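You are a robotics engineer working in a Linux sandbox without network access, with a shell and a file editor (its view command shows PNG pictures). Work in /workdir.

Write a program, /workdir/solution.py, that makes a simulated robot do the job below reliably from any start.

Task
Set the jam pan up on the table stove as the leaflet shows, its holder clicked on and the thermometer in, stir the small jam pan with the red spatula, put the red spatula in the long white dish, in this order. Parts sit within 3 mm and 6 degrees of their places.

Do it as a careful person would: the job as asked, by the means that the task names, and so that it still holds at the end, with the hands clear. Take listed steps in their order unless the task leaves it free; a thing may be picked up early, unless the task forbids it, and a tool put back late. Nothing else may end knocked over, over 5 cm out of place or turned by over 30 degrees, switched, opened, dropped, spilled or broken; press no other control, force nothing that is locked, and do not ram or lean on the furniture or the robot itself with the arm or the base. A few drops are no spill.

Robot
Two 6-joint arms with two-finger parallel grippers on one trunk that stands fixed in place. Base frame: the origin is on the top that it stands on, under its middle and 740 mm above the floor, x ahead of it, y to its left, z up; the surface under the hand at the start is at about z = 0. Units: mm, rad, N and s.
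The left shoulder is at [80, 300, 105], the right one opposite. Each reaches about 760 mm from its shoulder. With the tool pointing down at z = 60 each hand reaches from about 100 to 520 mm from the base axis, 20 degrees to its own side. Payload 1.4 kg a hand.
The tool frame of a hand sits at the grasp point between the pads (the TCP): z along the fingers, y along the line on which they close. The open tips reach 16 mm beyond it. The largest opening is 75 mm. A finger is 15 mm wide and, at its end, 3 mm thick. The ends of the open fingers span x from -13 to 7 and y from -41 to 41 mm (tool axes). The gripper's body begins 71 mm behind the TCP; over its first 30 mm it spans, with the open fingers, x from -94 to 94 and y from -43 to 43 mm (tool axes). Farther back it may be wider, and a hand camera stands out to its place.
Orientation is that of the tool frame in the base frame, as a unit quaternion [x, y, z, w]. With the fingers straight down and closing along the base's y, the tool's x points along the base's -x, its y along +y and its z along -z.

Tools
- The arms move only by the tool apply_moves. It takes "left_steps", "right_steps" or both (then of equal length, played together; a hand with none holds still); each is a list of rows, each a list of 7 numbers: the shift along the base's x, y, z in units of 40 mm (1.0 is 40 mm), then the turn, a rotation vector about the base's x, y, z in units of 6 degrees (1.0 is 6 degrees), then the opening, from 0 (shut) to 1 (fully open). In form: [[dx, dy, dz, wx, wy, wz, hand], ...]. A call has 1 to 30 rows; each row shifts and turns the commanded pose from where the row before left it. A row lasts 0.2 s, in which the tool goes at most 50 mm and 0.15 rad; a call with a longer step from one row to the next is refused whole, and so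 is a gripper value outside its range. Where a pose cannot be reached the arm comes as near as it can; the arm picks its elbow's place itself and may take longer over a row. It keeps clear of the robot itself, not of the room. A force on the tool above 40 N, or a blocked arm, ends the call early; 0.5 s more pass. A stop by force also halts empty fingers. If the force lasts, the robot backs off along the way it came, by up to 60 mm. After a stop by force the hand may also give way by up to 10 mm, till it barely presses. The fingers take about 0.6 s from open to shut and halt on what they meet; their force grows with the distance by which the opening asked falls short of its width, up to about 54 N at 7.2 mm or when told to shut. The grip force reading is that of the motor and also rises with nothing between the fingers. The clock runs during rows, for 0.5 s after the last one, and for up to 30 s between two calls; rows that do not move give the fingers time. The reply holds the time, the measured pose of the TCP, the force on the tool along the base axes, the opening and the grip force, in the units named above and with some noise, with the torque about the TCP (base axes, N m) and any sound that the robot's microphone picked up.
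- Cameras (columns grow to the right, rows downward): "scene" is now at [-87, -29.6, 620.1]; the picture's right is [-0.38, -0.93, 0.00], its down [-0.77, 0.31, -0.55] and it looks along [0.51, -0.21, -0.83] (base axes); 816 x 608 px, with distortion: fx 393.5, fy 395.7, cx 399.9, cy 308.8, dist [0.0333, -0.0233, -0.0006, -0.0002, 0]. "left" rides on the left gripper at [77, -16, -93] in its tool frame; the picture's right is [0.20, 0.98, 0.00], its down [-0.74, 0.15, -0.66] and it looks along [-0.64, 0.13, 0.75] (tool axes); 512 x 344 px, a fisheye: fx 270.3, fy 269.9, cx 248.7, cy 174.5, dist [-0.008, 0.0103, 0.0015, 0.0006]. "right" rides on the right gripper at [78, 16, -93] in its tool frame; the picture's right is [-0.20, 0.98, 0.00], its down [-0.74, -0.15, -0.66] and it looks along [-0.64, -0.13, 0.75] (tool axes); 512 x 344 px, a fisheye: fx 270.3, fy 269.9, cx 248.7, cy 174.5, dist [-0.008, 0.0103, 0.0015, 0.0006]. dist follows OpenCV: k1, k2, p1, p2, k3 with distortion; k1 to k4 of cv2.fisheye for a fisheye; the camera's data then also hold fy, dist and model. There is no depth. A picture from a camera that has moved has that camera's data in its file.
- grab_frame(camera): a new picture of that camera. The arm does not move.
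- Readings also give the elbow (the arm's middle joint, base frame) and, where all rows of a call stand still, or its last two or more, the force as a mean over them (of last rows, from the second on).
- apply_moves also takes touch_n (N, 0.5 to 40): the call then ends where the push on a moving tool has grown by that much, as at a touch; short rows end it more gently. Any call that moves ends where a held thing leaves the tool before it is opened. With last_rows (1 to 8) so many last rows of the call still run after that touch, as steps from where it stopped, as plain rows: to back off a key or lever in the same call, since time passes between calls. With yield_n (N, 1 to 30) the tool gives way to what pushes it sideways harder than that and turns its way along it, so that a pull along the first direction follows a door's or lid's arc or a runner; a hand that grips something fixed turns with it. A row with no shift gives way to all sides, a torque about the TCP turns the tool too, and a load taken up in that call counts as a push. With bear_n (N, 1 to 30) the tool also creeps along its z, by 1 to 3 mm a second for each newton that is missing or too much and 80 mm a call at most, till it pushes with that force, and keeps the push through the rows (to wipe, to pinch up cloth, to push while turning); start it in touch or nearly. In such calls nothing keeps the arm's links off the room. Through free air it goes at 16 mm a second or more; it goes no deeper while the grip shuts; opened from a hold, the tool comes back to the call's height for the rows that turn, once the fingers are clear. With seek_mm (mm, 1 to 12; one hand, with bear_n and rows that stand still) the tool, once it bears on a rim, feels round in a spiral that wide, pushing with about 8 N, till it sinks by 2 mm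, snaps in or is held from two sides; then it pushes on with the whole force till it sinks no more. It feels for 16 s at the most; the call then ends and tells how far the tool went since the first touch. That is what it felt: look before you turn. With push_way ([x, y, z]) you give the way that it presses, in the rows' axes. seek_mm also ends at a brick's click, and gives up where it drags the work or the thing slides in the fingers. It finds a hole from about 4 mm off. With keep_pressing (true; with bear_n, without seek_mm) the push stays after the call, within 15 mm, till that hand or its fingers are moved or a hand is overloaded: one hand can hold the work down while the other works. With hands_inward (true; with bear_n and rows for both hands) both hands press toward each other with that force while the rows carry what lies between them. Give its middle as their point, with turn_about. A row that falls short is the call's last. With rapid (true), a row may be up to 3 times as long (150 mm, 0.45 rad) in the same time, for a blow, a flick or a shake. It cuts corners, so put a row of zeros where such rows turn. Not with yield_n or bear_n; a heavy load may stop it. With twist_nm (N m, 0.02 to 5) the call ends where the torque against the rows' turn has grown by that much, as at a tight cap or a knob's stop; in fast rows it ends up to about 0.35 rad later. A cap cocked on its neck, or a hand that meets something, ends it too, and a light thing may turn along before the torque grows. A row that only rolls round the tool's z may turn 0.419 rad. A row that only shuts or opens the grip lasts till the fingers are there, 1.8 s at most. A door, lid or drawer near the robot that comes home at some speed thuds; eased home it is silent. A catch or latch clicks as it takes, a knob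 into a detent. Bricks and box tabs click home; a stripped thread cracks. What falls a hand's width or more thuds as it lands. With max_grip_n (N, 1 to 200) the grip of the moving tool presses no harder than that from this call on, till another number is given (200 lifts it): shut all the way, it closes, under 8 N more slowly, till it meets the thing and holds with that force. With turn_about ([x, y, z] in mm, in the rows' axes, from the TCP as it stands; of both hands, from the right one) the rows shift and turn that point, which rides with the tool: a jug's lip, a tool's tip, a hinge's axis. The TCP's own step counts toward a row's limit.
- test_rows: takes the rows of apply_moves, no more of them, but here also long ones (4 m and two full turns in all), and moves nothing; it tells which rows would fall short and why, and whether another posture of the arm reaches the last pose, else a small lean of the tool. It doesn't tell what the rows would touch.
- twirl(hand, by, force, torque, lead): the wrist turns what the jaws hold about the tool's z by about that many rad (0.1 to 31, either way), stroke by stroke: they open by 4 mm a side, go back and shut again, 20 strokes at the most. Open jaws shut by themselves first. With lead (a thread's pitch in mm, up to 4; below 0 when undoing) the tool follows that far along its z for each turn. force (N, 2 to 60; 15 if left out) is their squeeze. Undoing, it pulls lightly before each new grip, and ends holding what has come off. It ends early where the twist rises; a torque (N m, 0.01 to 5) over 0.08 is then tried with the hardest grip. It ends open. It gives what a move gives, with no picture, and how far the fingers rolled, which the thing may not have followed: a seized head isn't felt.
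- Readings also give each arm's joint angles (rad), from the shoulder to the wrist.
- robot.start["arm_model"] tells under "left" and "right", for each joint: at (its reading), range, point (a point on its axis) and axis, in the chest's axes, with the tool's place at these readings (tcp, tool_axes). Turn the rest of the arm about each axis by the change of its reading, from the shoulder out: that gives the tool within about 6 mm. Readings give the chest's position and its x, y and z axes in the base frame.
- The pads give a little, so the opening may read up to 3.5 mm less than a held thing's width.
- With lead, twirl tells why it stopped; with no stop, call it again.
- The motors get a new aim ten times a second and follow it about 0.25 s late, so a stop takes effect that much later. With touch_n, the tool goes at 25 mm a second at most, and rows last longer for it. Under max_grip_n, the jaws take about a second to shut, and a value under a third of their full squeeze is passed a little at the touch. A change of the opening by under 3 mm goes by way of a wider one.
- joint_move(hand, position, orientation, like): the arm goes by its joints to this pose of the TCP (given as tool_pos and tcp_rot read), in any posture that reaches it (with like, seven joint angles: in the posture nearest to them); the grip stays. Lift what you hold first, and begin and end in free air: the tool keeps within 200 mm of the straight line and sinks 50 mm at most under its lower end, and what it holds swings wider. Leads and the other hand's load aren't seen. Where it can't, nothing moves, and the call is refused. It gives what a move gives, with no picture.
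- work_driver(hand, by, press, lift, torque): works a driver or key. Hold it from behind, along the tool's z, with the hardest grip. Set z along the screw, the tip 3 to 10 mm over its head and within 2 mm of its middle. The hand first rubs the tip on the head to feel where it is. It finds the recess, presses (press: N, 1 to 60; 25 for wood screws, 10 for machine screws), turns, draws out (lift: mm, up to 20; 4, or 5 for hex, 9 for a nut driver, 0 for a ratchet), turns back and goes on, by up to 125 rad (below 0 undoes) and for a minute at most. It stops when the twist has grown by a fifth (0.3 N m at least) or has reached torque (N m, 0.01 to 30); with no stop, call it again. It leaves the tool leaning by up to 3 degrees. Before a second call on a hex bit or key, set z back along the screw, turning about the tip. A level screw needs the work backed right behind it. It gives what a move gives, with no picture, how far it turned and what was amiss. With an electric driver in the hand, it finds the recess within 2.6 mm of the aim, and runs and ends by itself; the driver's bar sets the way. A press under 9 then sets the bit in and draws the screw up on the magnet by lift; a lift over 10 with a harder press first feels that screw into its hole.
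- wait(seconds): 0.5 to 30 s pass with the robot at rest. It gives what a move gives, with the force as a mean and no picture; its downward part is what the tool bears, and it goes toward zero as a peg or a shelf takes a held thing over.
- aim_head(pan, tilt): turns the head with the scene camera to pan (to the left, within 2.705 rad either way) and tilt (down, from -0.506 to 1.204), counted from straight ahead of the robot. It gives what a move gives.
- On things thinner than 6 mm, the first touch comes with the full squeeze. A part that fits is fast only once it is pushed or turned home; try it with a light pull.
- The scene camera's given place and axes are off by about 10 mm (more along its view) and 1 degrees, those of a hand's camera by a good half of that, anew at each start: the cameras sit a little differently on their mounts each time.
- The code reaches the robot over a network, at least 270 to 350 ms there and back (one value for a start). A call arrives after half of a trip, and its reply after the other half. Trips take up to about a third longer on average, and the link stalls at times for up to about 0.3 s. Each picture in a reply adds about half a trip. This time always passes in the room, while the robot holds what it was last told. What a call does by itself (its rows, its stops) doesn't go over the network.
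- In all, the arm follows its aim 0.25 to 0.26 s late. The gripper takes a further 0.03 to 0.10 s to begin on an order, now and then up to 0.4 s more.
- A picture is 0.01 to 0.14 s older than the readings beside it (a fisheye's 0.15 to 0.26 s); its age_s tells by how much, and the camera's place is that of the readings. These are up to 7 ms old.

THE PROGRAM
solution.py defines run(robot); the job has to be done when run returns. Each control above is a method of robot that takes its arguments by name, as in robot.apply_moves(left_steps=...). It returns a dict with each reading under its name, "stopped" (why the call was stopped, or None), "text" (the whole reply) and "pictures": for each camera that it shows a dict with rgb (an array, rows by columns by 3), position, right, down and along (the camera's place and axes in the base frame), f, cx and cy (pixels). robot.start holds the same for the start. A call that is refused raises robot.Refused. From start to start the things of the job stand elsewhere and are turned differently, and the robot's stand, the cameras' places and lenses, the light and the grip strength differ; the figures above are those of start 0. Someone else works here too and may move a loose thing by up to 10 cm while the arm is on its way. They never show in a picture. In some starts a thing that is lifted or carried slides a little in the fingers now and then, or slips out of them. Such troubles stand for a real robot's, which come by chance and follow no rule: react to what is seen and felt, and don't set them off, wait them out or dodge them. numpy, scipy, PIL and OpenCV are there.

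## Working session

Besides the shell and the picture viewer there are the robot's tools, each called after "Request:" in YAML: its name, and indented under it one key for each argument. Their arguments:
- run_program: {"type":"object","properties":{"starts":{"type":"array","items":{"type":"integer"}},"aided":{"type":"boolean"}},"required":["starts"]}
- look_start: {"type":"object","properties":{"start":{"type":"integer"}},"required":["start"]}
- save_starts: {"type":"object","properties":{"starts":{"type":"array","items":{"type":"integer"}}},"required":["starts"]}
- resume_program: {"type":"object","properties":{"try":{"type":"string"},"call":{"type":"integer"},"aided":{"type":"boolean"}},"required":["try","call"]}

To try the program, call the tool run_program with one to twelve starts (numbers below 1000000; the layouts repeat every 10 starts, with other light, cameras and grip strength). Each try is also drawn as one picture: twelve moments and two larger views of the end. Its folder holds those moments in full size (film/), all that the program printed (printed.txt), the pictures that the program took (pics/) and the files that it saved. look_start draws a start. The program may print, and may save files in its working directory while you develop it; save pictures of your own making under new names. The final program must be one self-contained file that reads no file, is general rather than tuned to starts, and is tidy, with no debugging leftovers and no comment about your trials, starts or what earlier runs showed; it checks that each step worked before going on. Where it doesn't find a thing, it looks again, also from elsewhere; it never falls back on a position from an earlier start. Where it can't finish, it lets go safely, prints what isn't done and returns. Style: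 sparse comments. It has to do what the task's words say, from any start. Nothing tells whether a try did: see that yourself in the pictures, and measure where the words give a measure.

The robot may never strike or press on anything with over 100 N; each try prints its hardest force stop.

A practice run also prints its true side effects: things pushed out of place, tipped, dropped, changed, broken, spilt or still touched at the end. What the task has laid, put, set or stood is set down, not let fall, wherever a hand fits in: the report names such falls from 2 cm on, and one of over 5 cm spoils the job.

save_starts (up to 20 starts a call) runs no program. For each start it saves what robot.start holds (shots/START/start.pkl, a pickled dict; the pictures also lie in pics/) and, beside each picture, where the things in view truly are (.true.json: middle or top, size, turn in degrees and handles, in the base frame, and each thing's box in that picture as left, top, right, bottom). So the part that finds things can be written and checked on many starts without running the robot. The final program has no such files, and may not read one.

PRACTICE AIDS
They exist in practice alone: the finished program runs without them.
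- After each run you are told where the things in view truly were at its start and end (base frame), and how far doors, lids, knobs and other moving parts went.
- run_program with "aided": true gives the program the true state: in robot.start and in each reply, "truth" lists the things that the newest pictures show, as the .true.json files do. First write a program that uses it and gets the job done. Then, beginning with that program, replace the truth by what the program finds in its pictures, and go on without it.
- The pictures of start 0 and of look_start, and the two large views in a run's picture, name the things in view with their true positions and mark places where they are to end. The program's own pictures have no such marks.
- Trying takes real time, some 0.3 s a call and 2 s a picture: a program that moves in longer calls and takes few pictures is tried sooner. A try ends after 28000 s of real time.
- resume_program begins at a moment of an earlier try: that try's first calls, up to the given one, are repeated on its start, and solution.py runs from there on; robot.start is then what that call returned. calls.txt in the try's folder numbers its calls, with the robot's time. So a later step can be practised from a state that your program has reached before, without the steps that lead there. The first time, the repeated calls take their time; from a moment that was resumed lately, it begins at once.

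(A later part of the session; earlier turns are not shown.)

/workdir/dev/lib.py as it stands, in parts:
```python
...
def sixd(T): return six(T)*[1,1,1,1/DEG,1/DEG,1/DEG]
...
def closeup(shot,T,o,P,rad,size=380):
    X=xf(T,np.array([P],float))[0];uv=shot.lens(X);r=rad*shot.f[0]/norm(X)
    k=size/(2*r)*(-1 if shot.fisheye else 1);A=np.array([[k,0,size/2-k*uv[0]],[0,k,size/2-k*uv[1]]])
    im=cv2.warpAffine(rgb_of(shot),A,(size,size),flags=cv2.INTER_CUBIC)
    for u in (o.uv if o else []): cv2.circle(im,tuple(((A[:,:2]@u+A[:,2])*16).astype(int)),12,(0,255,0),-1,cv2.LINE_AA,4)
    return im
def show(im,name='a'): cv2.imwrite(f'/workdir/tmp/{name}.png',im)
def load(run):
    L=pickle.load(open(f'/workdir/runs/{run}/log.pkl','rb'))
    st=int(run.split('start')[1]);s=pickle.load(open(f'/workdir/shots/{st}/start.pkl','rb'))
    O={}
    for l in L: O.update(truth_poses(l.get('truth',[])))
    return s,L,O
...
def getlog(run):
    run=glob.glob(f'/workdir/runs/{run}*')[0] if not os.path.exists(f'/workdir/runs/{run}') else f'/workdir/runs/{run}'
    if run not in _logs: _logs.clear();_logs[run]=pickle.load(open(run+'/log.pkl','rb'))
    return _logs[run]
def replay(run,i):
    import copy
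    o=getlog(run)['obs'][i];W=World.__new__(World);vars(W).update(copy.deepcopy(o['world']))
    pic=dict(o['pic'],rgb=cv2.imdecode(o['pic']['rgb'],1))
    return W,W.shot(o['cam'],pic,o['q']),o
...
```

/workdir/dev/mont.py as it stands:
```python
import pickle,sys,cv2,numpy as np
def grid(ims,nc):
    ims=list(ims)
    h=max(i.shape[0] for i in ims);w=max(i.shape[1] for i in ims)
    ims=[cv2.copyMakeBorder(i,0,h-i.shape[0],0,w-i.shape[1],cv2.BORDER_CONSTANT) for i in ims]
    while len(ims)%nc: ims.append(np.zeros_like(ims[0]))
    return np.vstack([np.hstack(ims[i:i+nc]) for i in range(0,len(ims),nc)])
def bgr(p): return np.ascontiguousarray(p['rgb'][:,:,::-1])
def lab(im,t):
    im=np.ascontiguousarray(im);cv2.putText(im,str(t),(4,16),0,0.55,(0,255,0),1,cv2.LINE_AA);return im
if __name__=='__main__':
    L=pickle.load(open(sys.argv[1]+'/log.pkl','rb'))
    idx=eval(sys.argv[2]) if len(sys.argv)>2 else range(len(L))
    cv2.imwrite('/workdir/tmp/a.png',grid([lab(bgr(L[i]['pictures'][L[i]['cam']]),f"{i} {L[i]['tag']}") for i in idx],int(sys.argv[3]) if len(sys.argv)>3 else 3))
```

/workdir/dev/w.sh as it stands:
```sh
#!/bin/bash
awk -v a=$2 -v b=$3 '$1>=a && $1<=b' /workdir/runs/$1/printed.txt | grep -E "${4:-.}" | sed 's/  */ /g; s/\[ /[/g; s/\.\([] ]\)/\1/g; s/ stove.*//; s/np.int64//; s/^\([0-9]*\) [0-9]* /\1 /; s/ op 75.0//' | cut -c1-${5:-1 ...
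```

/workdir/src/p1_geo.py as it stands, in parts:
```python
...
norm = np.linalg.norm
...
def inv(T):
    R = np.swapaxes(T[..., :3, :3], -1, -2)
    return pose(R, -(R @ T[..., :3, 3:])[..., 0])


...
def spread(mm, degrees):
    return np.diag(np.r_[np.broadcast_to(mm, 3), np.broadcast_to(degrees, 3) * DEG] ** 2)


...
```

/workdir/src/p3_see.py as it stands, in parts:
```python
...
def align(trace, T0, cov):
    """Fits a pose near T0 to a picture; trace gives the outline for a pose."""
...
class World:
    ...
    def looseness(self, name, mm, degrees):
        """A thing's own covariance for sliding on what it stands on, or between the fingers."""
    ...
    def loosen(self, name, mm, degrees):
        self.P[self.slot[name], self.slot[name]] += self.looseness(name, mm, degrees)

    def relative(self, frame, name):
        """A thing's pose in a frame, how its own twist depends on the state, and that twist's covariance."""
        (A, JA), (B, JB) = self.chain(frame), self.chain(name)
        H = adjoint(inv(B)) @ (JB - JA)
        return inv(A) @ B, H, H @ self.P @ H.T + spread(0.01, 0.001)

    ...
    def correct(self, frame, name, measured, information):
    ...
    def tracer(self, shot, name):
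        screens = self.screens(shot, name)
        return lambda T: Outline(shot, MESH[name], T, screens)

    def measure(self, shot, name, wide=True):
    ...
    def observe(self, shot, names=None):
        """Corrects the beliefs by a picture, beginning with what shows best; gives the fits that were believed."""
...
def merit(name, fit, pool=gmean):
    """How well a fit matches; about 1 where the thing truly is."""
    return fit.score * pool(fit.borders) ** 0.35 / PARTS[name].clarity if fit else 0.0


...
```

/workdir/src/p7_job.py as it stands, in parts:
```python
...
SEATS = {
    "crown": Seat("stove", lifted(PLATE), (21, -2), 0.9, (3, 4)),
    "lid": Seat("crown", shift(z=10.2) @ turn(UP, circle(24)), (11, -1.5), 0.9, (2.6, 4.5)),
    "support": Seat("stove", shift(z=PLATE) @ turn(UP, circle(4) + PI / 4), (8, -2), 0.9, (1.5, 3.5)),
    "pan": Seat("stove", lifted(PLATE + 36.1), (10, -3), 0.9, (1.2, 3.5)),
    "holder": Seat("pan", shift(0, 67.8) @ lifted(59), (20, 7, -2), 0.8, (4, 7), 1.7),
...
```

```bash
cd /workdir/dev; cat > pm.py <<'E'
"""pm.py RUN from : pan against stove, each picture by itself"""
from lib import *
run=sys.argv[1];L=getlog(run)
for i in range(int(sys.argv[2]),len(L['obs'])):
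    W,sh,o=replay(run,i)
    if W.parent['pan']!='stove': continue
    b=sixd(inv(W['stove']@SEATS['pan'].poses[0])@W['pan'])
    W.loosen('pan',3,0.1)
    s=W.observe(sh,['stove','support','pan'])
    if 'pan' not in s or len(s)<2: continue
    W.correct('stove','pan',SEATS['pan'].poses[0],np.diag([0, 0, 50, 1e5, 1e5, 0]))
    a=sixd(inv(W['stove']@SEATS['pan'].poses[0])@W['pan']);S=W.relative('stove','pan')[2]
    print(i,o['n'],o['cam'],b[[0,1,5]].round(1),a[[0,1,5]].round(1),'sd',np.sqrt(np.diag(S)[:2]).round(1),*[n[:3] for n in s])
E
python pm.py 026_start124 70; ./w.sh 026_start124 240 315 "go" 170 | cut -c1-120
```

```text
71 175 left [0.5 1.4 0.2] [1.4 1.2 0.2] sd [0.9 0.7] sto pan sup
73 178 right [0.5 1.4 0.2] [0.2 1.1 0.5] sd [0.7 0.8] pan sto sup
74 180 right [0.4 1.3 0.5] [-0.1  1.9  0.5] sd [1.1 0.8] sto pan sup
75 182 left [0.4 1.4 0.5] [1.4 0.8 0.6] sd [1.1 1. ] pan sto
76 183 scene [0.6 1.3 0.6] [0.8 1.5 0.6] sd [1. 1.] sto pan sup
85 211 scene [0.6 1.3 0.6] [0.9 1.4 0.6] sd [1.  1.1] sto pan sup
89 217 right [0.5 1.2 0.5] [0.2 1.5 0.5] sd [0.8 0.7] pan sto
91 223 right [0.5 1.3 0.5] [0.4 1.3 0.5] sd [0.6 0.6] pan sto
93 229 right [0.6 1.3 0.5] [0.7 1.5 0.6] sd [0.6 0.6] pan sto
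95 235 right [0.6 1.3 0.5] [0.4 1.4 0.5] sd [0.6 0.6] pan sto
97 240 right [0.6 1.4 0.5] [0.4 1.4 0.5] sd [0.6 0.6] pan sto
99 243 right [0.6 1.4 0.5] [0.2 1.4 0.5] sd [0.6 0.6] pan sto
101 246 right [0.5 1.4 0.5] [0.2 1.4 0.5] sd [0.6 0.6] pan sto
103 253 right [0.5 1.4 0.5] [0.8 1.4 0.5] sd [0.6 0.6] pan sto
105 256 right [0.6 1.4 0.5] [0.2 1.6 0.4] sd [0.6 0.6] pan sto
107 263 right [0.5 1.5 0.4] [0.  1.7 0.3] sd [0.6 0.6] pan sto
109 266 right [0.5 1.5 0.3] [0.1 1.6 0.3] sd [0.6 0.6] pan sto
111 269 right [0.5 1.5 0.3] [1.8 1.6 0.3] sd [0.6 0.6] pan sto
113 273 right [0.7 1.6 0.3] [1.7 1.4 0.3] sd [0.6 0.6] pan sto
120 296 scene [0.9 1.6 0.2] [2.3 1.4 0.3] sd [1. 1.] sto pan sup
121 298 left [1.  1.5 0.3] [2.1 1.2 0.3] sd [0.7 0.9] pan sto sup
122 299 scene [1.2 1.5 0.3] [2.  1.3 0.3] sd [1.  1.1] sto pan sup
123 301 left [1.2 1.5 0.3] [2.1 1.1 0.3] sd [0.6 0.8] pan sto sup
124 302 scene [1.4 1.5 0.3] [1.9 1.5 0.4] sd [1.  1.1] sto pan sup
125 313 scene [1.4 1.4 0.3] [1.9 1.5 0.3] sd [1.  1.1] sto pan sup
126 315 left [1.4 1.4 0.3] [1.6 1.7 0.3] sd [0.9 0.7] sto pan sup
140 361 right [1.4 1.4 0.3] [1.6 0.4 0.4] sd [0.7 1.2] pan sto sup
141 363 right [1.6 1.3 0.3] [2.8 1.2 0.3] sd [0.6 0.7] pan sto sup
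142 365 left [2.  1.4 0.3] [3.1 1.6 0.3] sd [1.2 0.9] pan sto sup
143 366 scene [2.1 1.4 0.3] [2.3 1.7 0.4] sd [1.1 1.1] sto sup pan
241 go l 5 [444 -231 281] off [1 -0.1 -3 ] F [6 -5 2] op 6.9
244 go l 8 [442 -231 222] off [-0.9 0 6.5] F [1 -0 2] op 6.9
247 go l 9 [443 -232 304] off [1.6 -1.9 -2.4] F [-6 6 -4] op 6.9
248 go l 1 [446 -228 301] off [1.7 -1.3 -4.6] F [2 -2 -1] op 6.9
249 go l 5 [444 -228 304] off [-0.3 -0.6 -2.1] F [-4 6 -2] op 6.9
250 go l 5 [443 -228 305] off [-0.9 -0.8 -1 ] F [-6 5 -3] op 6.9
251 go l 5 [443 -228 306] off [-1.2 -0.6 -0.3] F [-6 7 -3] op 6.9
254 go l 5 [444 -227 291] off [0.4 0.3 6.8] F [4 -6 3] op 6.9
257 go l 3 [444 -228 311] off [0.4 -1.5 5 ] F [-7 6 -4] op 6.9
258 go l 1 [442 -237 311] off [-0.4 -2.4 4.7] F [-6 6 -4] op 6.9
259 go l 1 [442 -236 308] off [-0.3 -1.4 1.6] F [2 -3 0] op 6.9
260 go l 5 [443 -235 299] off [0.5 -0.1 -7.2] F [-6 5 -3] op 6.9
261 go l 5 [443 -234 306] off [-0.1 0.4 0.6] F [-6 6 -4] op 6.9
264 go l 5 [442 -233 288] off [-0.8 1.6 4.1] F [6 -4 3] op 6.9
267 go l 9 [444 -232 217] off [1.1 1.4 2.3] F [0 1 2] op 6.9
271 go l 6 [431 -188 220] off [0.6 1.6 2.8] F [5 -5 0] op 26.9
274 go l 11 [320 162 204] off [1.6 -2.1 4.4] F [2 -1 1] op 26.9
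275 go r 20 [446 -601 86] off [2.1 3.8 -0.4] F [-6 4 -2] op 42.0
277 go r 4 [448 -601 53] off [-2.2 1.1 -5.7] F [7 -5 1] op 42.0
278 go r 1 [450 -601 56] off [-0.8 2 -2.6] F [-5 5 -2] op 42.0
279 go r 5 [449 -601 57] off [-1.3 1.4 -2.1] F [-5 5 -2] op 42.0
281 go r 5 [451 -603 62] off [0.2 0.3 3.3] F [-7 5 -3] op 42.0
282 go r 5 [449 -603 55] off [-1.4 0.4 -3 ] F [-6 5 -2] op 42.0
283 go r 5 [451 -603 59] off [0.6 0.7 1 ] F [-6 5 -1] op 42.0
285 go r 3 [455 -604 32] off [-2 0.1 -1.4] F [-4 1 0] op 42.0
286 go r 5 [457 -604 33] off [-0.8 0.4 -1.1] F [-7 5 -2] op 42.0
287 go r 5 [455 -603 32] off [-1.9 1.2 -1.7] F [-7 5 -2] op 42.0
288 go r 5 [457 -604 34] off [-0.6 0.2 0.5] F [-7 4 -2] op 42.0
291 go r 6 [456 -604 65] off [-1 0.5 -0.2] F [-8 5 -3] op 19.3
293 go r 18 [378 -250 423] off [-1.4 3 4 ] F [3 -0 3] op 19.3
294 go l 16 [401 -148 285] off [3.9 -0.1 2.8] F [-3 4 -4] op 74.5
297 go l 22 [290 -196 315] off [2.3 -2.3 -6.5] F [2 -4 3] op 74.5
300 go r 5 [379 -256 401] off [1.1 0.4 1.1] F [1 2 2] op 19.3
303 go r 7 [376 -258 331] off [-0.2 -1.8 1.8] F [1 1 2] op 19.3
304 go r 24 [381 -287 332] off [1.7 -0.7 2.3] F [-4 0 -2] op 19.3
305 go r 24 [408 -270 332] off [2.3 -3 2.3] F [-1 -2 -3] op 19.3
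306 go r 24 [400 -236 329] off [2.2 -2.6 -0.7] F [3 -3 1] op 19.3
307 go r 24 [362 -230 332] off [0.6 -1 2.6] F [3 2 1] op 19.3
308 go r 24 [346 -252 331] off [-0.3 -0.4 1.7] F [2 2 2] op 19.3
309 go r 24 [348 -272 335] off [-1.2 -1 5.3] F [-2 3 -1] op 19.3
310 go r 24 [378 -289 332] off [1.9 -2.4 2.8] F [-4 0 -2] op 19.3
311 go r 5 [377 -259 328] off [-0.2 -2.5 -1.7] F [3 -3 1] op 19.3
312 go r 8 [376 -257 425] off [-0.7 -0.6 5.6] F [-3 -1 -3] op 19.3
314 go l 11 [386 -101 193] off [-1.2 0.8 1.9] F [-6 3 -2] op 74.5
```

```bash
cd /workdir/dev; ./w.sh 026_start125 200 380 "PLAN|therm|steer|grip|STATE|TROUB" 170 | cut -c1-110 | awk 'NR<50 || NR>88'
```

```text
201 see#84 scene therm 1.25/0.79 d5.4
201 see#84 left therm 1.10/0.99 d9.4
201 see#84 right therm 1.31/1.00 d0.5
201 FOUND thermometer [256.2 -389.8 19.7 -70.1 67.4 -66.3]
201 PLAN thermometer ('take', 'right', (18))
204 see#85 right therm 1.19/0.85 d7.9
208 see#86 right therm 1.31/0.87 d0.7
208 steer 4 calls [-0.2 -0.1 -1.5 0.3 0.4 -0 ]
210 see#87 right therm 1.19/0.84 d0.8
210 steer 2 calls [0.9 -0.2 0.3 0.1 -0.2 0.2]
211 grip right (0, 25) 27.3 21.3
213 see#88 right therm 1.16/0.74 d2.3
213 PLAN thermometer ('pass', 'right', (361))
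217 see#89 left therm 0.62/0.43 d8.3
222 see#90 left therm 0.73/0.48 d2.0
222 steer 5 calls [-0.8 0.9 -1.2 -3.1 -0.1 -1.6]
224 see#91 left therm 0.69/0.51 d5.9
226 see#92 left therm 0.54/0.54 d2.4
226 steer 4 calls [-1.5 -0.5 0.9 -0.4 0.9 0.5]
227 grip left (0, 25) 12.5 23.6
228 grip right (47.8,) 47.8 0.1
230 see#93 left therm 0.73/0.34 d3.8
230 PLAN thermometer ('finish', 'left', (1))
233 see#94 scene therm 1.07/0.85 d3.8 holde 0.73/0.92 d0.1
235 see#95 left therm 0.77/0.36 d1.3 holde --
236 see#96 right therm 0.76/0.93 d2.4 holde 0.99/0.88 d1.6
238 see#97 left therm 0.73/0.35 d0.3 holde --
239 see#98 right therm 0.71/0.37 d1.7 holde 1.23/0.92 d1.5
244 see#99 left holde -- therm 0.76/0.36 d0.2
245 see#100 right holde 1.12/0.76 d0.2 therm 0.78/0.43 d1.6
249 see#101 left holde -- therm 0.73/0.36 d0.2
250 see#102 right holde 1.08/0.74 d0.2 therm 0.77/0.43 d0.2
250 steer 11 calls [-1.1 0.1 0 0.1 0 0.2]
252 see#103 left holde -- therm 0.74/0.35 d0.3
253 see#104 right holde 1.04/0.58 d0.1 therm 0.72/0.46 d6.2
256 see#105 left holde -- therm 0.73/0.36 d0.3
257 see#106 right holde 1.20/0.76 d0.4 therm 0.77/0.42 d3.7
259 see#107 left holde -- therm 0.72/0.37 d0.1
260 see#108 right holde 1.22/0.82 d0.2 therm 0.72/0.42 d0.2
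260 steer 6 calls [-0.4 0.2 0.1 -0 0.1 0.4]
262 see#109 left holde -- therm 0.55/0.37 d1.7
263 see#110 right holde 1.15/0.65 d0.2 therm 0.74/0.43 d6.6
269 see#111 left holde -- therm 0.63/0.36 d0.8
270 see#112 right holde 1.15/0.68 d0.2 therm 0.70/0.44 d2.7
272 see#113 left holde -- therm 0.64/0.35 d0.4
273 see#114 right holde 1.18/0.71 d0.2 therm 0.72/0.43 d0.3
273 steer 9 calls [0.5 0.3 0.7 0.1 -0.1 0 ]
275 see#115 left holde -- therm 0.58/0.35 d1.0
276 see#116 right holde 1.05/0.59 d0.3 therm 0.80/0.48 d6.1
340 steer 9 calls [-0.4 0 -0.5 -0.1 -0.1 0.2]
342 see#149 left holde -- therm 0.62/0.35 d0.2
343 see#150 right holde 1.03/0.79 d0.1 therm 0.82/0.53 d2.0
348 see#151 left holde -- therm 0.67/0.34 d0.5
349 see#152 right holde 1.02/0.92 d0.2 therm 0.85/0.43 d0.7
349 steer 5 calls [0.4 0.3 0.3 0.1 0.1 -0.2]
351 see#153 left holde -- therm 0.58/0.34 d0.7
352 see#154 right holde 1.10/0.72 d0.4 therm 0.62/0.50 d1.9
358 see#155 left holde -- therm 0.62/0.35 d0.8
359 see#156 right holde 1.06/0.85 d0.2 therm 0.80/0.46 d0.5
359 steer 6 calls [-1 -0.2 -0.2 -0 0.1 -0.1]
361 see#157 left holde -- therm 0.58/0.34 d0.7
362 see#158 right holde 1.07/0.76 d0.3 therm 0.75/0.57 d1.0
364 see#159 left holde -- therm 0.60/0.34 d0.6
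365 see#160 right holde 1.05/0.78 d0.1 therm 0.78/0.56 d1.0
366 grip left (31.6,) 31.6 0.1
368 see#161 left therm 0.80/0.43 d2.2 holde --
369 see#162 right therm 0.98/0.59 d1.1 holde 1.12/0.81 d0.4
369 SEATED thermometer True [-2.8 1.2 -0.5] [-0.3 0 -0.9] 
369 STATE stir cpu 112
369 PLAN spatula ('take', 'right', (14))
375 steer 3 calls [-0.4 -0.4 0.4 -0.1 0.1 -0.3]
377 steer 2 calls [-0.6 -0.4 0.3 -0.1 -0.3 -0 ]
378 grip right (0, 200) 15.9 55.2
380 PLAN spatula ('pass', 'right', (141))
```

```bash
cd /workdir/dev; cat z.py; python z.py 026_start125 thermometer 1.2 88o 89o 90o 92o 93o 96o 102o 104o
```

```text
"""z.py run name scale i i i : raw close-ups round a thing (i suffixed with o: overlay)"""
from lib import *
run,n,k=sys.argv[1:4];ims=[]
for a in sys.argv[4:]:
    r,a=a.split('/') if '/' in a else (run,a)
    W,sh,o=replay(r,int(a.rstrip('o')));T=W.relative(sh.camera,n)[0]
    ims.append(label(closeup(sh,T,W.tracer(sh,n)(T) if 'o' in a else None,MESH[n].middle,MESH[n].radius*float(k),300),a))
while len(ims)%5 and len(ims)>5: ims.append(0*ims[0])
show(np.vstack([np.hstack(ims[i:i+5]) for i in range(0,len(ims),5)]))
```

View /workdir/tmp/a.png

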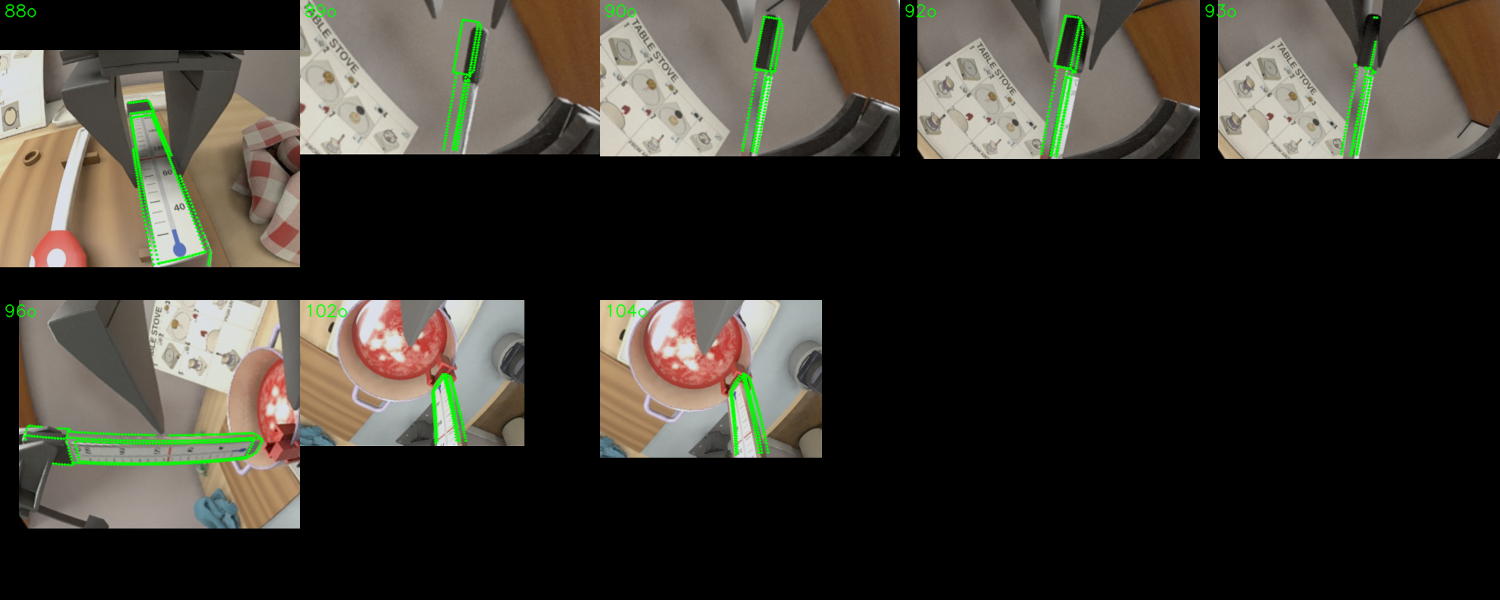

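```bash
cd /workdir/dev; cat > th.py <<'E'
from lib import *
run=sys.argv[1];ims=[];n='thermometer'
for i in map(int,sys.argv[2:]):
    W,sh,o=replay(run,i);T,_,S=W.relative(sh.camera,n);tr=W.tracer(sh,n)
    print(i,o['cam'],'sd',(np.sqrt(np.diag(S))*[1,1,1,57,57,57]).round(1),'eye',inv(T)[:3,3].round())
    fs=[align(tr,T,2*S+W.looseness(n,.7,.7)) for _ in range(2)]+[align(tr,T,2*S+W.looseness(n,7,5)) for _ in range(3)]+[align(tr,T,spread(5,[3,3,8])) for _ in range(4)]
    for f in fs: print('   %.2f'%merit(n,f),sixd(inv(T)@f.T).round(1))
    b=max(fs,key=lambda f:merit(n,f))
    ims.append(np.vstack([closeup(sh,T,o_,[0,0,15],45,300) for o_ in (None,tr(T),tr(b.T))]))
show(np.hstack(ims))
E
python th.py 026_start125 94 96 98 102 104
```

```text
94 scene sd [9.8 2.4 2.  0.7 3.4 0.9] eye [  23. -296.  434.]
   1.05 [-1.2 -1.7 -2.3 -0.3 -0.6  0.2]
   1.05 [-1.2 -1.7 -2.2 -0.3 -0.6  0.2]
   1.08 [-1.3 -1.3 -3.2 -0.4 -0.6  0.3]
   1.08 [-1.3 -1.1 -3.5 -0.5 -0.7  0.1]
   1.09 [-1.3 -1.2 -3.4 -0.4 -0.6  0.1]
   1.09 [-1.2 -1.3 -3.1 -0.4 -0.7  0.9]
   1.07 [-1.3 -1.5 -2.8 -0.3 -0.6  0.5]
   1.07 [-1.2 -1.3 -3.1 -0.4 -0.7  0.8]
   1.09 [-1.2 -1.4 -3.  -0.4 -0.7  0.7]
96 right sd [1.4 1.7 1.5 0.5 0.4 0.8] eye [ 130. -124.  119.]
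   0.76 [-2.   1.7  0.2  0.6 -0.2 -1.7]
   0.76 [-2.   1.7  0.2  0.6 -0.2 -1.7]
   0.88 [-1.5  1.9  0.3  0.2 -0.8 -4.2]
   0.87 [-1.5  1.9  0.3  0.2 -0.8 -4.2]
   0.87 [-1.5  1.9  0.3  0.2 -0.8 -4.2]
   0.87 [-0.   0.2  1.3  0.1 -1.2 -8.7]
   0.87 [-0.1  0.2  1.2  0.2 -1.2 -8.7]
   0.86 [-0.1  0.2  1.3  0.2 -1.2 -8.7]
   0.87 [-0.1  0.2  1.2  0.1 -1.2 -8.7]
98 right sd [1.5 1.3 1.3 0.4 0.4 0.6] eye [ 94.  82. 173.]
   0.71 [ 1.5 -0.5  0.5 -0.  -0.2 -0.2]
   0.71 [ 1.5 -0.5  0.5 -0.  -0.2 -0.2]
   0.73 [ 2.4  0.6  3.3  0.2 -0.1 -0.4]
   0.75 [ 2.5  0.6  3.3  0.2 -0.2 -0.4]
   0.73 [ 2.4  0.6  3.2  0.2 -0.1 -0.4]
   0.76 [ 1.4 -0.4  1.5 -0.3  0.4 -1.1]
   0.75 [ 1.4 -0.3  1.5 -0.4  0.5 -0.9]
   0.75 [ 1.4 -0.3  1.5 -0.4  0.5 -1. ]
   0.76 [ 1.4 -0.3  1.5 -0.4  0.4 -1.1]
102 right sd [1.3 1.  1.1 0.3 0.4 0.5] eye [ 92.  83. 190.]
   0.76 [ 1.   0.6  0.3  0.1 -0.1 -0.3]
   0.77 [ 1.   0.7  0.3  0.1 -0.1 -0.3]
   0.79 [ 2.   1.8  3.3  0.4 -0.3 -0.7]
   0.80 [ 2.   1.8  3.4  0.4 -0.3 -0.7]
   0.79 [ 2.   1.9  3.3  0.4 -0.3 -0.7]
   0.81 [ 1.   0.7  1.1 -1.   1.  -1. ]
   0.80 [ 1.1  0.9  1.2 -0.9  0.9 -0.7]
   0.80 [ 1.1  0.8  1.2 -0.9  1.  -0.8]
   0.80 [ 1.1  0.8  1.2 -1.   1.  -0.9]
104 right sd [2.2 1.2 1.2 0.3 0.7 0.6] eye [ 91.  90. 193.]
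   0.72 [-7.2  0.7  0.6  0.2  2.2 -0.1]
   0.72 [-7.1  0.7  0.6  0.3  2.2 -0.1]
   0.78 [-7.9  0.4  4.   0.1  2.8 -0.3]
   0.77 [-8.   0.3  4.   0.1  2.9 -0.3]
   0.78 [-8.   0.3  4.   0.1  2.8 -0.3]
   0.76 [-6.9  1.2  4.5  0.3  2.4  0.1]
   0.76 [-6.9  1.2  4.5  0.3  2.4  0.1]
   0.76 [-6.9  1.2  4.5  0.3  2.4  0.1]
   0.77 [-6.9  1.2  4.5  0.3  2.4  0.1]
```

View /workdir/tmp/a.png

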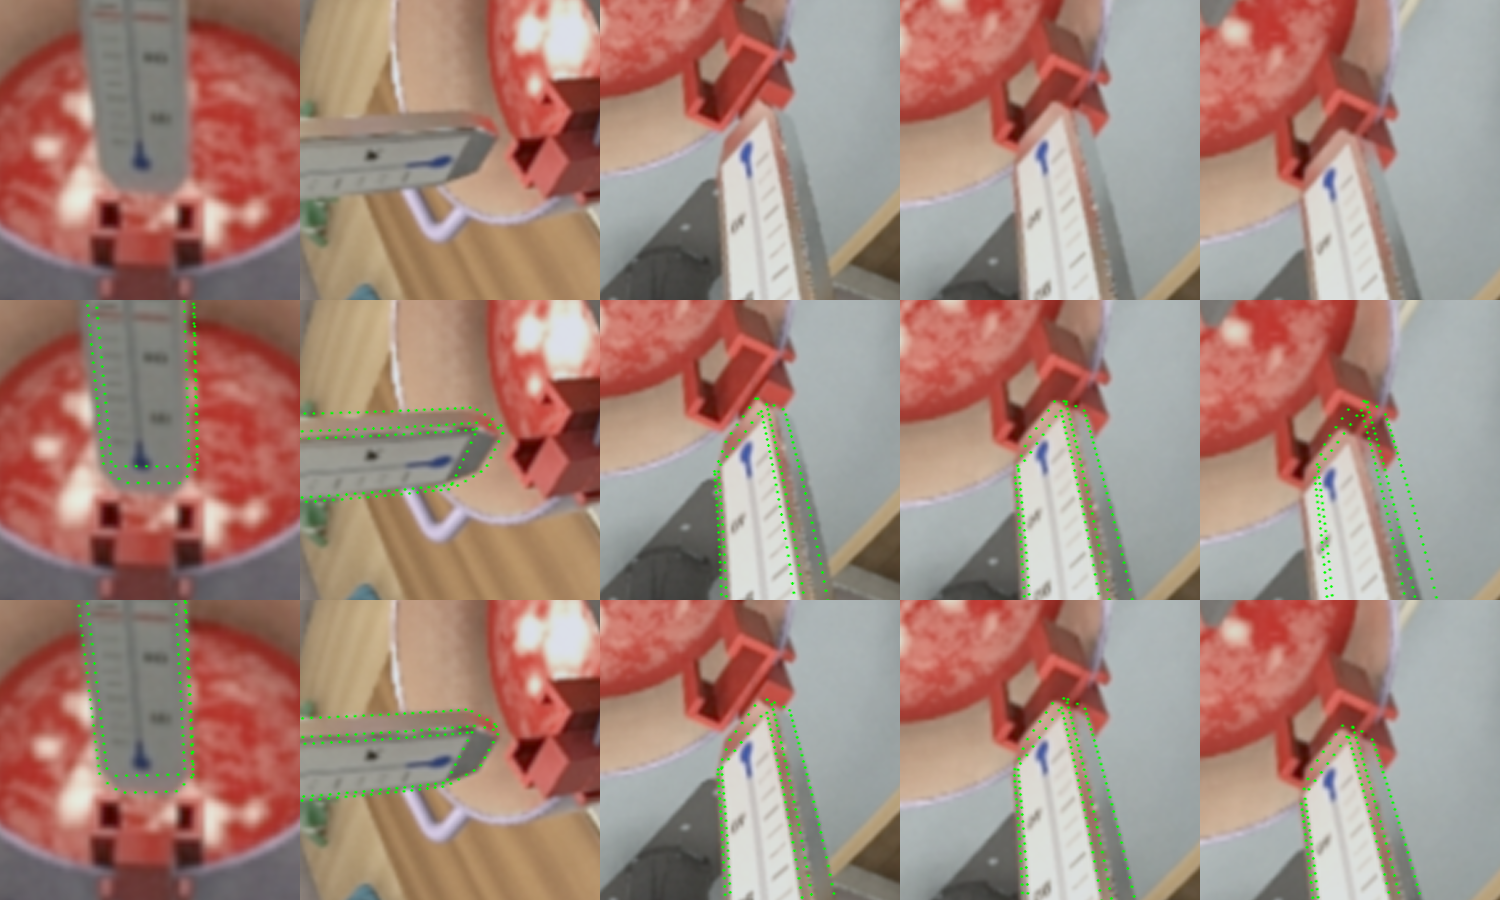

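```bash
cd /workdir/dev; grep -h -A12 '"sugar thermometer"' ../shots/0/pics/*.true.json | tr -d ' \n' | cut -c1-300; python - <<'E'
import json,glob
for f in glob.glob('/workdir/shots/0/pics/*.true.json'):
    d=json.load(open(f))
    for t in (d if isinstance(d,list) else d.get('things',[])):
        if 'therm' in t['name']: print(t)
E
cat > tt.py <<'E'
from lib import *
run=sys.argv[1];L=getlog(run)
for i in range(int(sys.argv[2]),int(sys.argv[3])):
    o=L['obs'][i]
    if o['cam']==sys.argv[4]:
        W,sh,o=replay(run,i);W.observe(sh,o.get('names'))
        print(i,o['n'],sixd(inv(W['holder']@min(SEATS['thermometer'].poses,key=lambda T:norm(W['holder']@T-W['thermometer'])))@W['thermometer']).round(1),W.force['left'],W.opening['left'], (inv(W['holder'])@W['thermometer'])[0,0].round())
E
python tt.py 026_start125 95 164 right
```

```text
{"time_s":0.0,"things":[{"name":"tablestove","centre":[329.0,-255.0,36.0],"size":[240.0,252.0,71.0],"yaw":99.0,"tilt":0,"foot_top_z":[0.0,71.0]},{"name":"brassburnercrown","centre":[354.0,-507.0,18.0],"size":[58.0,55.0,16.0],"yaw":-18.0,"tilt":0,"foot_top_z":[10.0,26.0]},{"name":"smallburnerlid","ce
{'name': 'sugar thermometer', 'centre': [368.0, -687.0, 28.0], 'size': [30.0, 12.0, 205.0], 'yaw': -88.0, 'tilt': 90, 'foot_top_z': [22.0, 34.0], 'box': [569, 164, 600, 193]}
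{'name': 'thermometer holder', 'centre': [246.0, -511.0, 40.0], 'size': [36.0, 28.0, 32.0], 'yaw': -88.0, 'tilt': 4, 'foot_top_z': [23.0, 57.0], 'box': [561, 244, 585, 270]}
{'name': 'sugar thermometer', 'centre': [368.0, -687.0, 28.0], 'size': [30.0, 12.0, 205.0], 'yaw': -88.0, 'tilt': 90, 'foot_top_z': [22.0, 34.0], 'box': [190, 258, 210, 288]}
{'name': 'thermometer holder', 'centre': [246.0, -511.0, 40.0], 'size': [36.0, 28.0, 32.0], 'yaw': -88.0, 'tilt': 4, 'foot_top_z': [23.0, 57.0], 'box': [282, 146, 330, 199]}
{'name': 'sugar thermometer', 'centre': [368.0, -687.0, 28.0], 'size': [30.0, 12.0, 205.0], 'yaw': -88.0, 'tilt': 90, 'foot_top_z': [22.0, 34.0]}
{'name': 'thermometer holder', 'centre': [246.0, -511.0, 40.0], 'size': [36.0, 28.0, 32.0], 'yaw': -88.0, 'tilt': 4, 'foot_top_z': [23.0, 57.0]}
96 236 [  0.6  -3.6 103.6  -0.4  -0.7   1.1] [-0.9  0.8 -3.6] 11.3 -1.0
98 239 [  1.3  -3.7 103.9  -0.4  -0.8   1.1] [-1.1  0.3 -4.2] 11.3 -1.0
100 245 [-0.  -1.9 89.8 -0.3 -0.3  0.2] [ 0.   0.1 -1.9] 11.3 -1.0
102 250 [-0.6 -1.  89.  -0.1 -0.   0.2] [-2.8  0.9 -4.9] 11.3 -1.0
104 253 [ 1.8 -0.1 79.8  1.5 -1.1 -0.9] [0.5 1.3 8. ] 11.6 -1.0
106 257 [-5.9 -1.7 89.4  0.2  0.9 -0.1] [-2.1 -0.7 -5.3] 11.6 -1.0
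108 260 [-3.  -4.5 89.6 -0.4 -0.   0.2] [-2.9 -0.3 -5.6] 11.6 -1.0
110 263 [-0.4 -2.5 84.2  2.2 -1.  -1. ] [1.6 2.9 8.4] 11.6 -1.0
112 270 [-0.4  1.4 89.5  0.1  0.5 -0. ] [-2.8  0.1 -6.3] 11.6 -1.0
114 273 [ 1.5  1.6 90.8  0.1  0.1  0.1] [-2.9  0.1 -5.2] 11.3 -1.0
116 276 [ 6.1  1.8 79.9  1.6 -0.9 -1.4] [1.2 0.4 7.7] 11.6 -1.0
118 281 [-0.4 -2.8 89.   0.2  0.4  0.1] [-1.1  0.3 -5.4] 11.3 -1.0
120 284 [ 0.8 -2.2 90.1  0.1  0.3  0.1] [-2.9 -1.3 -4.8] 11.3 -1.0
122 287 [ 4.5 -2.3 83.8  2.1 -0.7 -1.8] [-0.8 -0.1  7.9] 11.6 -1.0
124 291 [-2.3  0.9 89.1 -0.1  0.3 -0. ] [-2.3 -1.4 -4.8] 11.6 -1.0
126 294 [-0.4  0.5 79.5  1.4 -0.5 -1.1] [0.2 0.7 7. ] 11.6 -1.0
128 301 [-4.5 -4.9 90.8  0.  -0.   0.1] [-2.7  0.1 -4.8] 11.3 -1.0
130 304 [-0.3 -4.4 83.7  2.1 -1.4 -1.3] [0.2 0.2 6.6] 11.6 -1.0
132 309 [ 3.1  4.3 90.1  0.2  0.5 -0.3] [-1.7  0.9 -4.8] 11.3 -1.0
134 314 [ 3.7  3.7 89.7 -0.2  0.3  0.1] [-2.6  1.  -4.7] 11.3 -1.0
136 317 [ 3.4  2.8 70.   0.2 -0.   0. ] [1.9 0.2 4. ] 11.3 -1.0
138 320 [4.  3.2 9.6 0.7 0.1 0.1] [1.6 2.3 4.5] 11.6 -1.0
141 327 [ -4.5  -0.2 108.1   0.5   1.9   0.2] [-2.7 -0.5 -4.1] 11.6 -1.0
144 331 [ -2.3  -1.5 108.8   0.5   2.3   0.8] [-2.4 -0.1 -3.7] 11.3 -1.0
146 337 [-0.2 -4.  89.9 -0.4  0.4  0.3] [-2.8  0.  -5.2] 11.3 -1.0
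148 340 [ 0.7 -2.1 89.5 -0.2  0.1 -0. ] [-3.5 -1.7 -3.4] 11.3 -1.0
150 343 [ 4.7 -1.1 79.9  1.4 -1.6 -0.7] [0.2 0.6 5.8] 11.6 -1.0
152 349 [-2.8 -0.4 90.5  0.2 -0.1  0.1] [-2.7 -1.  -4.3] 11.3 -1.0
154 352 [ 1.7  1.3 80.   1.9 -1.9 -0.5] [1.3 0.4 5.3] 11.6 -1.0
156 359 [ 3.8 -0.6 89.   0.1  0.  -0.3] [-1.3  0.5 -4.5] 11.3 -1.0
158 362 [ 4.2 -0.7 69.3  0.6 -0.2 -0.1] [2.1 1.1 2.7] 11.3 -1.0
160 365 [ 2.7 -0.2  1.   0.4  0.   0. ] [2.2 1.  2.3] 11.6 -1.0
162 369 [ 2.8 -0.5 -0.5  0.4 -0.  -0.9] [-3.1 -2.9 -3.8] 31.6 -1.0
163 372 [ 2.8 -0.5 -0.5  0.3 -0.  -0.9] [-1.1 -0.6 -2.4] 31.6 -1.0
```

```bash
cd /workdir/dev; cat > th2.py <<'E'
from lib import *
ims=[];n='thermometer'
for a in sys.argv[1:]:
    run,i=a.split('/')
    W,sh,o=replay(run,int(i));T,_,S=W.relative(sh.camera,n);tr=W.tracer(sh,n)
    b=W.measure(sh,n);print(a,'eye',inv(T)[:3,3].round(),'%.2f'%merit(n,b),b.score,b.borders)
    ou=tr(b.T);ou.uv=ou.uv[::2]
    ims.append(np.vstack([closeup(sh,T,o_,[0,0,22],26,420) for o_ in (None,ou)]))
show(np.hstack(ims))
E
python th2.py 026_start125/96 026_start125/102 026_start124/97 026_start124/87
```

```text
026_start125/96 eye [ 130. -124.  119.] 0.76 0.4434174419579217 [np.float32(0.24542399), np.float32(0.4230435), np.float32(0.3814251)]
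026_start125/102 eye [ 92.  83. 190.] 0.77 0.4849320699243534 [np.float32(0.18750063), np.float32(0.38896254)]
026_start124/97 eye [151. -82. 166.] 1.44 0.6454443969388407 [np.float32(0.75141376), np.float32(0.69721186)]
026_start124/87 eye [  25. -202.   63.] 0.46 0.45532527724746874 [np.float32(0.11191763), np.float32(0.052711204)]
```

View /workdir/tmp/a.png

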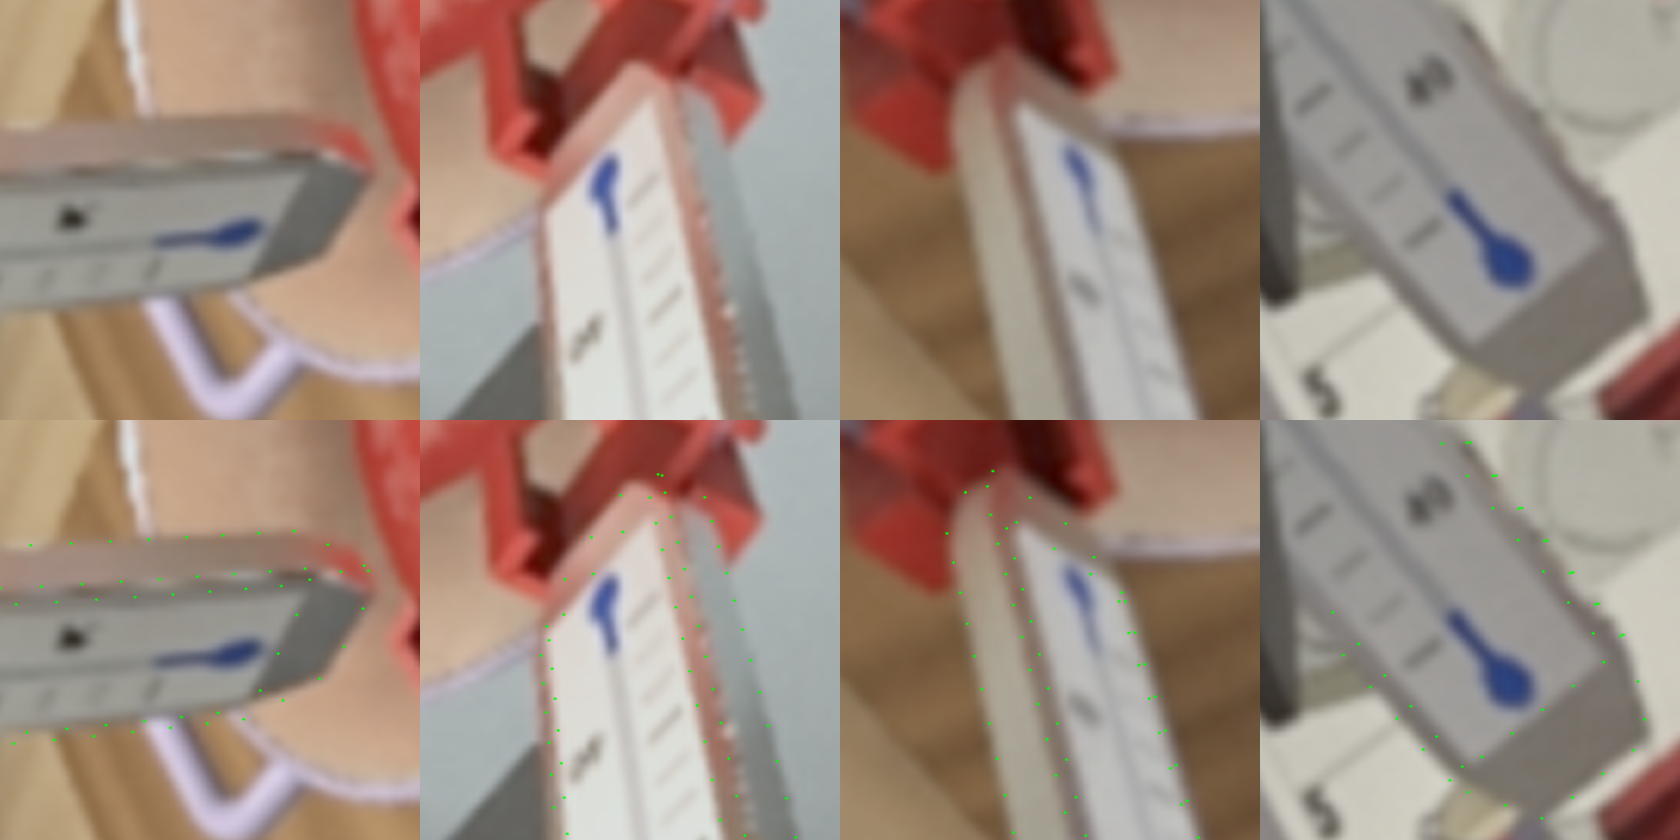

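```bash
cd /workdir/dev; ./w.sh 026_start127 335 380 "" 150; cat y.py ed.py e.py
```

```text
335 go r 5 [360 -69 486] off [0.4 0.8 -3.7] F [-3 -0 -4] op 41.4
336 go r 5 [360 -69 487] off [0.4 0.9 -2.7] F [-2 0 -4] op 41.4
337 go r 5 [360 -70 489] off [0.2 -0.3 -0.9] F [-2 -1 -3] op 41.4
338 see#146 right spatu 0.77/0.37 d0.5
338 steer 5 calls [-0.6 0.6 0.3 0.1 0.1 0.5]
339 grip right (0, 200) 19.4 55.9
340 grip left (27.4,) 27.6 0.1
341 go l 5 [349 22 415] off [-0.1 0.8 0.5] F [2 -3 4] op 27.6
342 see#147 right spatu 0.67/0.34 d1.7
342 PLAN spatula ('finish', 'right', (7))
343 go l 11 [281 198 233] off [0.3 0.8 -1.2] F [-1 -2 2] op 27.6
344 go r 10 [410 -267 420] off [-0.1 1.2 -0.1] F [-1 1 0] op 19.4
345 go l 18 [473 -177 319] off [-0.5 -1.1 2.6] F [-6 6 -3]
346 see#148 left spatu 0.58/0.75 d2.6 pan 0.82/0.80 d0.7
347 see#149 scene spatu -- pan 0.92/0.80 d0.1
348 go l 20 [289 -135 325] off [1.7 -0.3 -0.6] F [4 -3 3]
349 see#150 left spatu -- pan 0.83/0.77 d1.3
350 see#151 scene spatu -- pan 0.90/0.80 d0.1
351 see#152 right spatu 0.56/0.31 d0.7 pan --
352 go r 4 [409 -266 400] off [1.1 1 0.4] F [3 -0 3] op 19.4
353 see#153 left spatu -- pan 0.81/0.76 d0.4
354 see#154 scene spatu -- pan 0.89/0.78 d0.1
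355 see#155 right spatu 0.45/0.31 d0.2 pan --
355 steer 4 calls [0.4 -0.9 -0.8 0 -0.1 -0.2]
356 go r 7 [408 -267 331] off [0.3 0.3 1.7] F [3 0 2] op 19.4
357 TEXT None the right wrist leant on something, up to 6 N
358 TROUBLE the right arm touches something
359 grip right (0, 200) 19.4 56.1
359 PLAN spatula ('finish', 'right', (7))
360 go l 13 [575 198 285] off [1.1 3 -1.9] F [-7 -0 -3]
361 go r 9 [407 -264 417] off [-0.5 3.2 -2.9] F [-1 -1 0] op 19.4
362 go l 21 [475 -138 299] off [-1.5 0.3 4.5] F [0 -0 2]
363 see#156 left spatu 0.52/0.93 d2.3 pan 0.97/0.74 d1.4
364 see#157 scene spatu -- pan 0.91/0.80 d0.0
365 go l 14 [392 -152 257] off [-0.5 -2.1 -2.3] F [4 -4 -2]
366 go l 14 [296 -126 254] off [1.3 1.3 -0.6] F [3 -2 0]
367 see#158 left spatu 0.46/0.82 d6.9 pan 0.75/0.67 d1.3
368 see#159 scene spatu -- pan 0.91/0.80 d0.1
369 go r 3 [407 -268 404] off [-0.5 -1.4 4.7] F [1 1 3] op 19.4
370 go r 1 [408 -268 400] off [0.6 -1.5 0.2] F [2 0 3] op 19.4
371 see#160 left spatu 0.53/0.83 d2.0 pan 0.83/0.61 d0.5
372 see#161 scene spatu 0.69/0.20 d0.6 pan 0.91/0.78 d0.1
372 steer 4 calls [0.1 0.7 -1.3 -0.5 0.2 -0.8]
373 go r 7 [408 -267 330] off [0.4 -0.2 0.2] F [2 -0 3] op 19.4
374 go r 23 [377 -265 328] off [-0.7 -3.1 -2 ] F [1 2 2] op 19.4
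375 go r 23 [421 -296 330] off [1.3 -1 0.5] F [-3 0 0] op 19.4
376 go r 23 [422 -239 327] off [-0.4 -0.2 -2.5] F [3 0 3] op 19.4
377 go r 23 [377 -273 329] off [-0.4 -0.9 -1.3] F [1 2 1] op 19.4
378 go r 23 [429 -288 330] off [-0.6 0.7 0.4] F [-2 -2 0] op 19.4
379 go r 23 [410 -237 328] off [-1.1 -1.1 -1.3] F [4 0 2] op 19.4
380 go r 4 [408 -266 327] off [0.1 0.2 -2.4] F [1 3 2] op 19.4
"""y.py run/i ... : whole pictures with the prior belief drawn"""
from lib import *
ims=[]
for a in sys.argv[1:]:
    if '/' in a: run,a=a.split('/')
    W,sh,o=replay(run,int(a));im=overlay(W,sh,1,(o.get('names') or list(W.things()))[:2]+W.riders('left')+W.riders('right'))
    if sh.fisheye: im=np.ascontiguousarray(im[::-1,::-1])
    else: im=np.ascontiguousarray(im[40:384,150:662])
    ims.append(label(im,run[-2:]+'/'+a))
while len(ims)%3 and len(ims)>3: ims.append(0*ims[0])
show(np.vstack([np.hstack(ims[i:i+3]) for i in range(0,len(ims),3)]))
def edit(f,*pairs):
    f='/workdir/src/'+f.replace('.py','')+'.py';s=open(f).read()
    for a,b in zip(pairs[::2],pairs[1::2]):
        if isinstance(a,tuple):
            i=s.index(a[0]);j=s.index(a[1],i) if a[1] else len(s);s=s[:i]+b+s[j:]
        else:
            assert s.count(a)==1,(s.count(a),a);s=s.replace(a,b)
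    open(f,'w').write(s)
from ed import edit
edit('p3_see',
('''    def attach(''','''    def drop('''),
'''    def attach(self, name, parent, mm, degrees, change=np.eye(4)):
        """Lets a thing ride on another frame, with a change of pose in its own axes."""
        T, H, _ = self.relative(parent, name)
        F = np.eye(len(self.P))
        F[self.slot[name]] = adjoint(inv(change)) @ H
        self.local[name], self.parent[name], self.P = T @ change, parent, F @ self.P @ F.T
        self.loosen(name, mm, degrees)

''')
edit('p4_find',
'3 * (name == "crown"), spins[tally.argmax()])','3 * (name == "crown"), turn(UP, spins[tally.argmax()]))',
'''def review(''','''def reversal_vote(world, shot):
    """How much better the holder fits a picture when taken for upside down."""
    T, trace = world.relative(shot.camera, "holder")[0], world.tracer(shot, "holder")
    fits = [align(trace, guess, spread(1.5, 2)) for guess in (T @ REVERSAL, T)]
    return merit("holder", fits[0]) - merit("holder", fits[1]) if all(fits) else 0.0


def review(''',
'''indexing="ij"), -1)


def ground''','''indexing="ij"), -1)
REVERSAL = shift(z=28.4) @ turn(Y_AXIS, PI)


def ground''')
edit('p7_job',
'''        self.planner, self.lost = Planner(self.world), set()
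''','''        self.planner, self.lost, self.reversal_votes = Planner(self.world), set(), -np.inf
''',
'''        return {name for camera in cameras for name in self.world.observe(self.snap(camera), names)}
''','''        seen = set()
        for shot in map(self.snap, cameras):
            fits = self.world.observe(shot, names)
            if "holder" in fits and self.reversal_votes > -2:
                self.reversal_votes += reversal_vote(self.world, shot)
            seen.update(fits)
        return seen
''',
'''        for _ in range(12):
            kind,''','''        for _ in range(12):
            if name == "holder" and self.reversal_votes > 0:
                self.world.attach(name, self.world.parent[name], 1, 2, REVERSAL)
                self.reversal_votes *= -1
            kind,''',
('''        def examine(point''','''        review(world, shots, [name], former)'''),
'''        def examine(point, distance, near, *hunch):
            for hand in SIDE:
                spot = point if near else point * [1, SIDE[hand], 1]
                self.watch(hand, spot, distance, self.view_line(hand, spot) * bool(shots))
            shots[:] = shots[-3:] + [self.snap(camera) for camera in CAMERAS]
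            return locate(world, shots, name, point if near else None, [*hunches, *hunch])

        sweep = [(380, aside, 0) for aside in (550, 300, 50, 450, 650, 150)]
        for i, point in enumerate(2 * spots + sweep):
            score = examine(point + RANDOM.normal([0, 0, 50], 20), 220, i < 2 * len(spots))
            for _ in range(2):
                if 0 < score < 0.95:
                    score = examine(world.middle(name), 120 + MESH[name].radius, True, world[name])
            if score:
                break
        else:
            raise Trouble(f"the {name} is nowhere to be seen")
        if name == "holder" and former:
            self.reversal_votes = 0.0
''',
'''        self.steer(hand, target(0), partial(look, True), tips, 1.2)
        arm.grip(0, grip.force)
''','''        lead = arm.lead.copy()
        self.steer(hand, target(0), partial(look, True), tips, 1.2)
        arm.lead = lead
        arm.grip(0, grip.force)
''',
'''        drift, offset, rise, misses = np.zeros(2), np.zeros(2), seat.heights[0], 0
''','''        drift, offset, rise, lowest, misses = np.zeros(2), np.zeros(2), seat.heights[0], -np.inf, 0
''',
'arm.glide(target(height), 0.25, False)','arm.glide(target(max(height, lowest)), 0.25, False)',
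'''            else:
                drift -= 0.4 * error[:2].clip(-2, 2)
''','''            elif name == "pan" and norm(error[:2]) > 2.5 and lowest < error[2] - 2.5:
                lowest = error[2] - 1.5
            else:
                drift -= 0.4 * error[:2].clip(-2.5, 2.5)
''')
```

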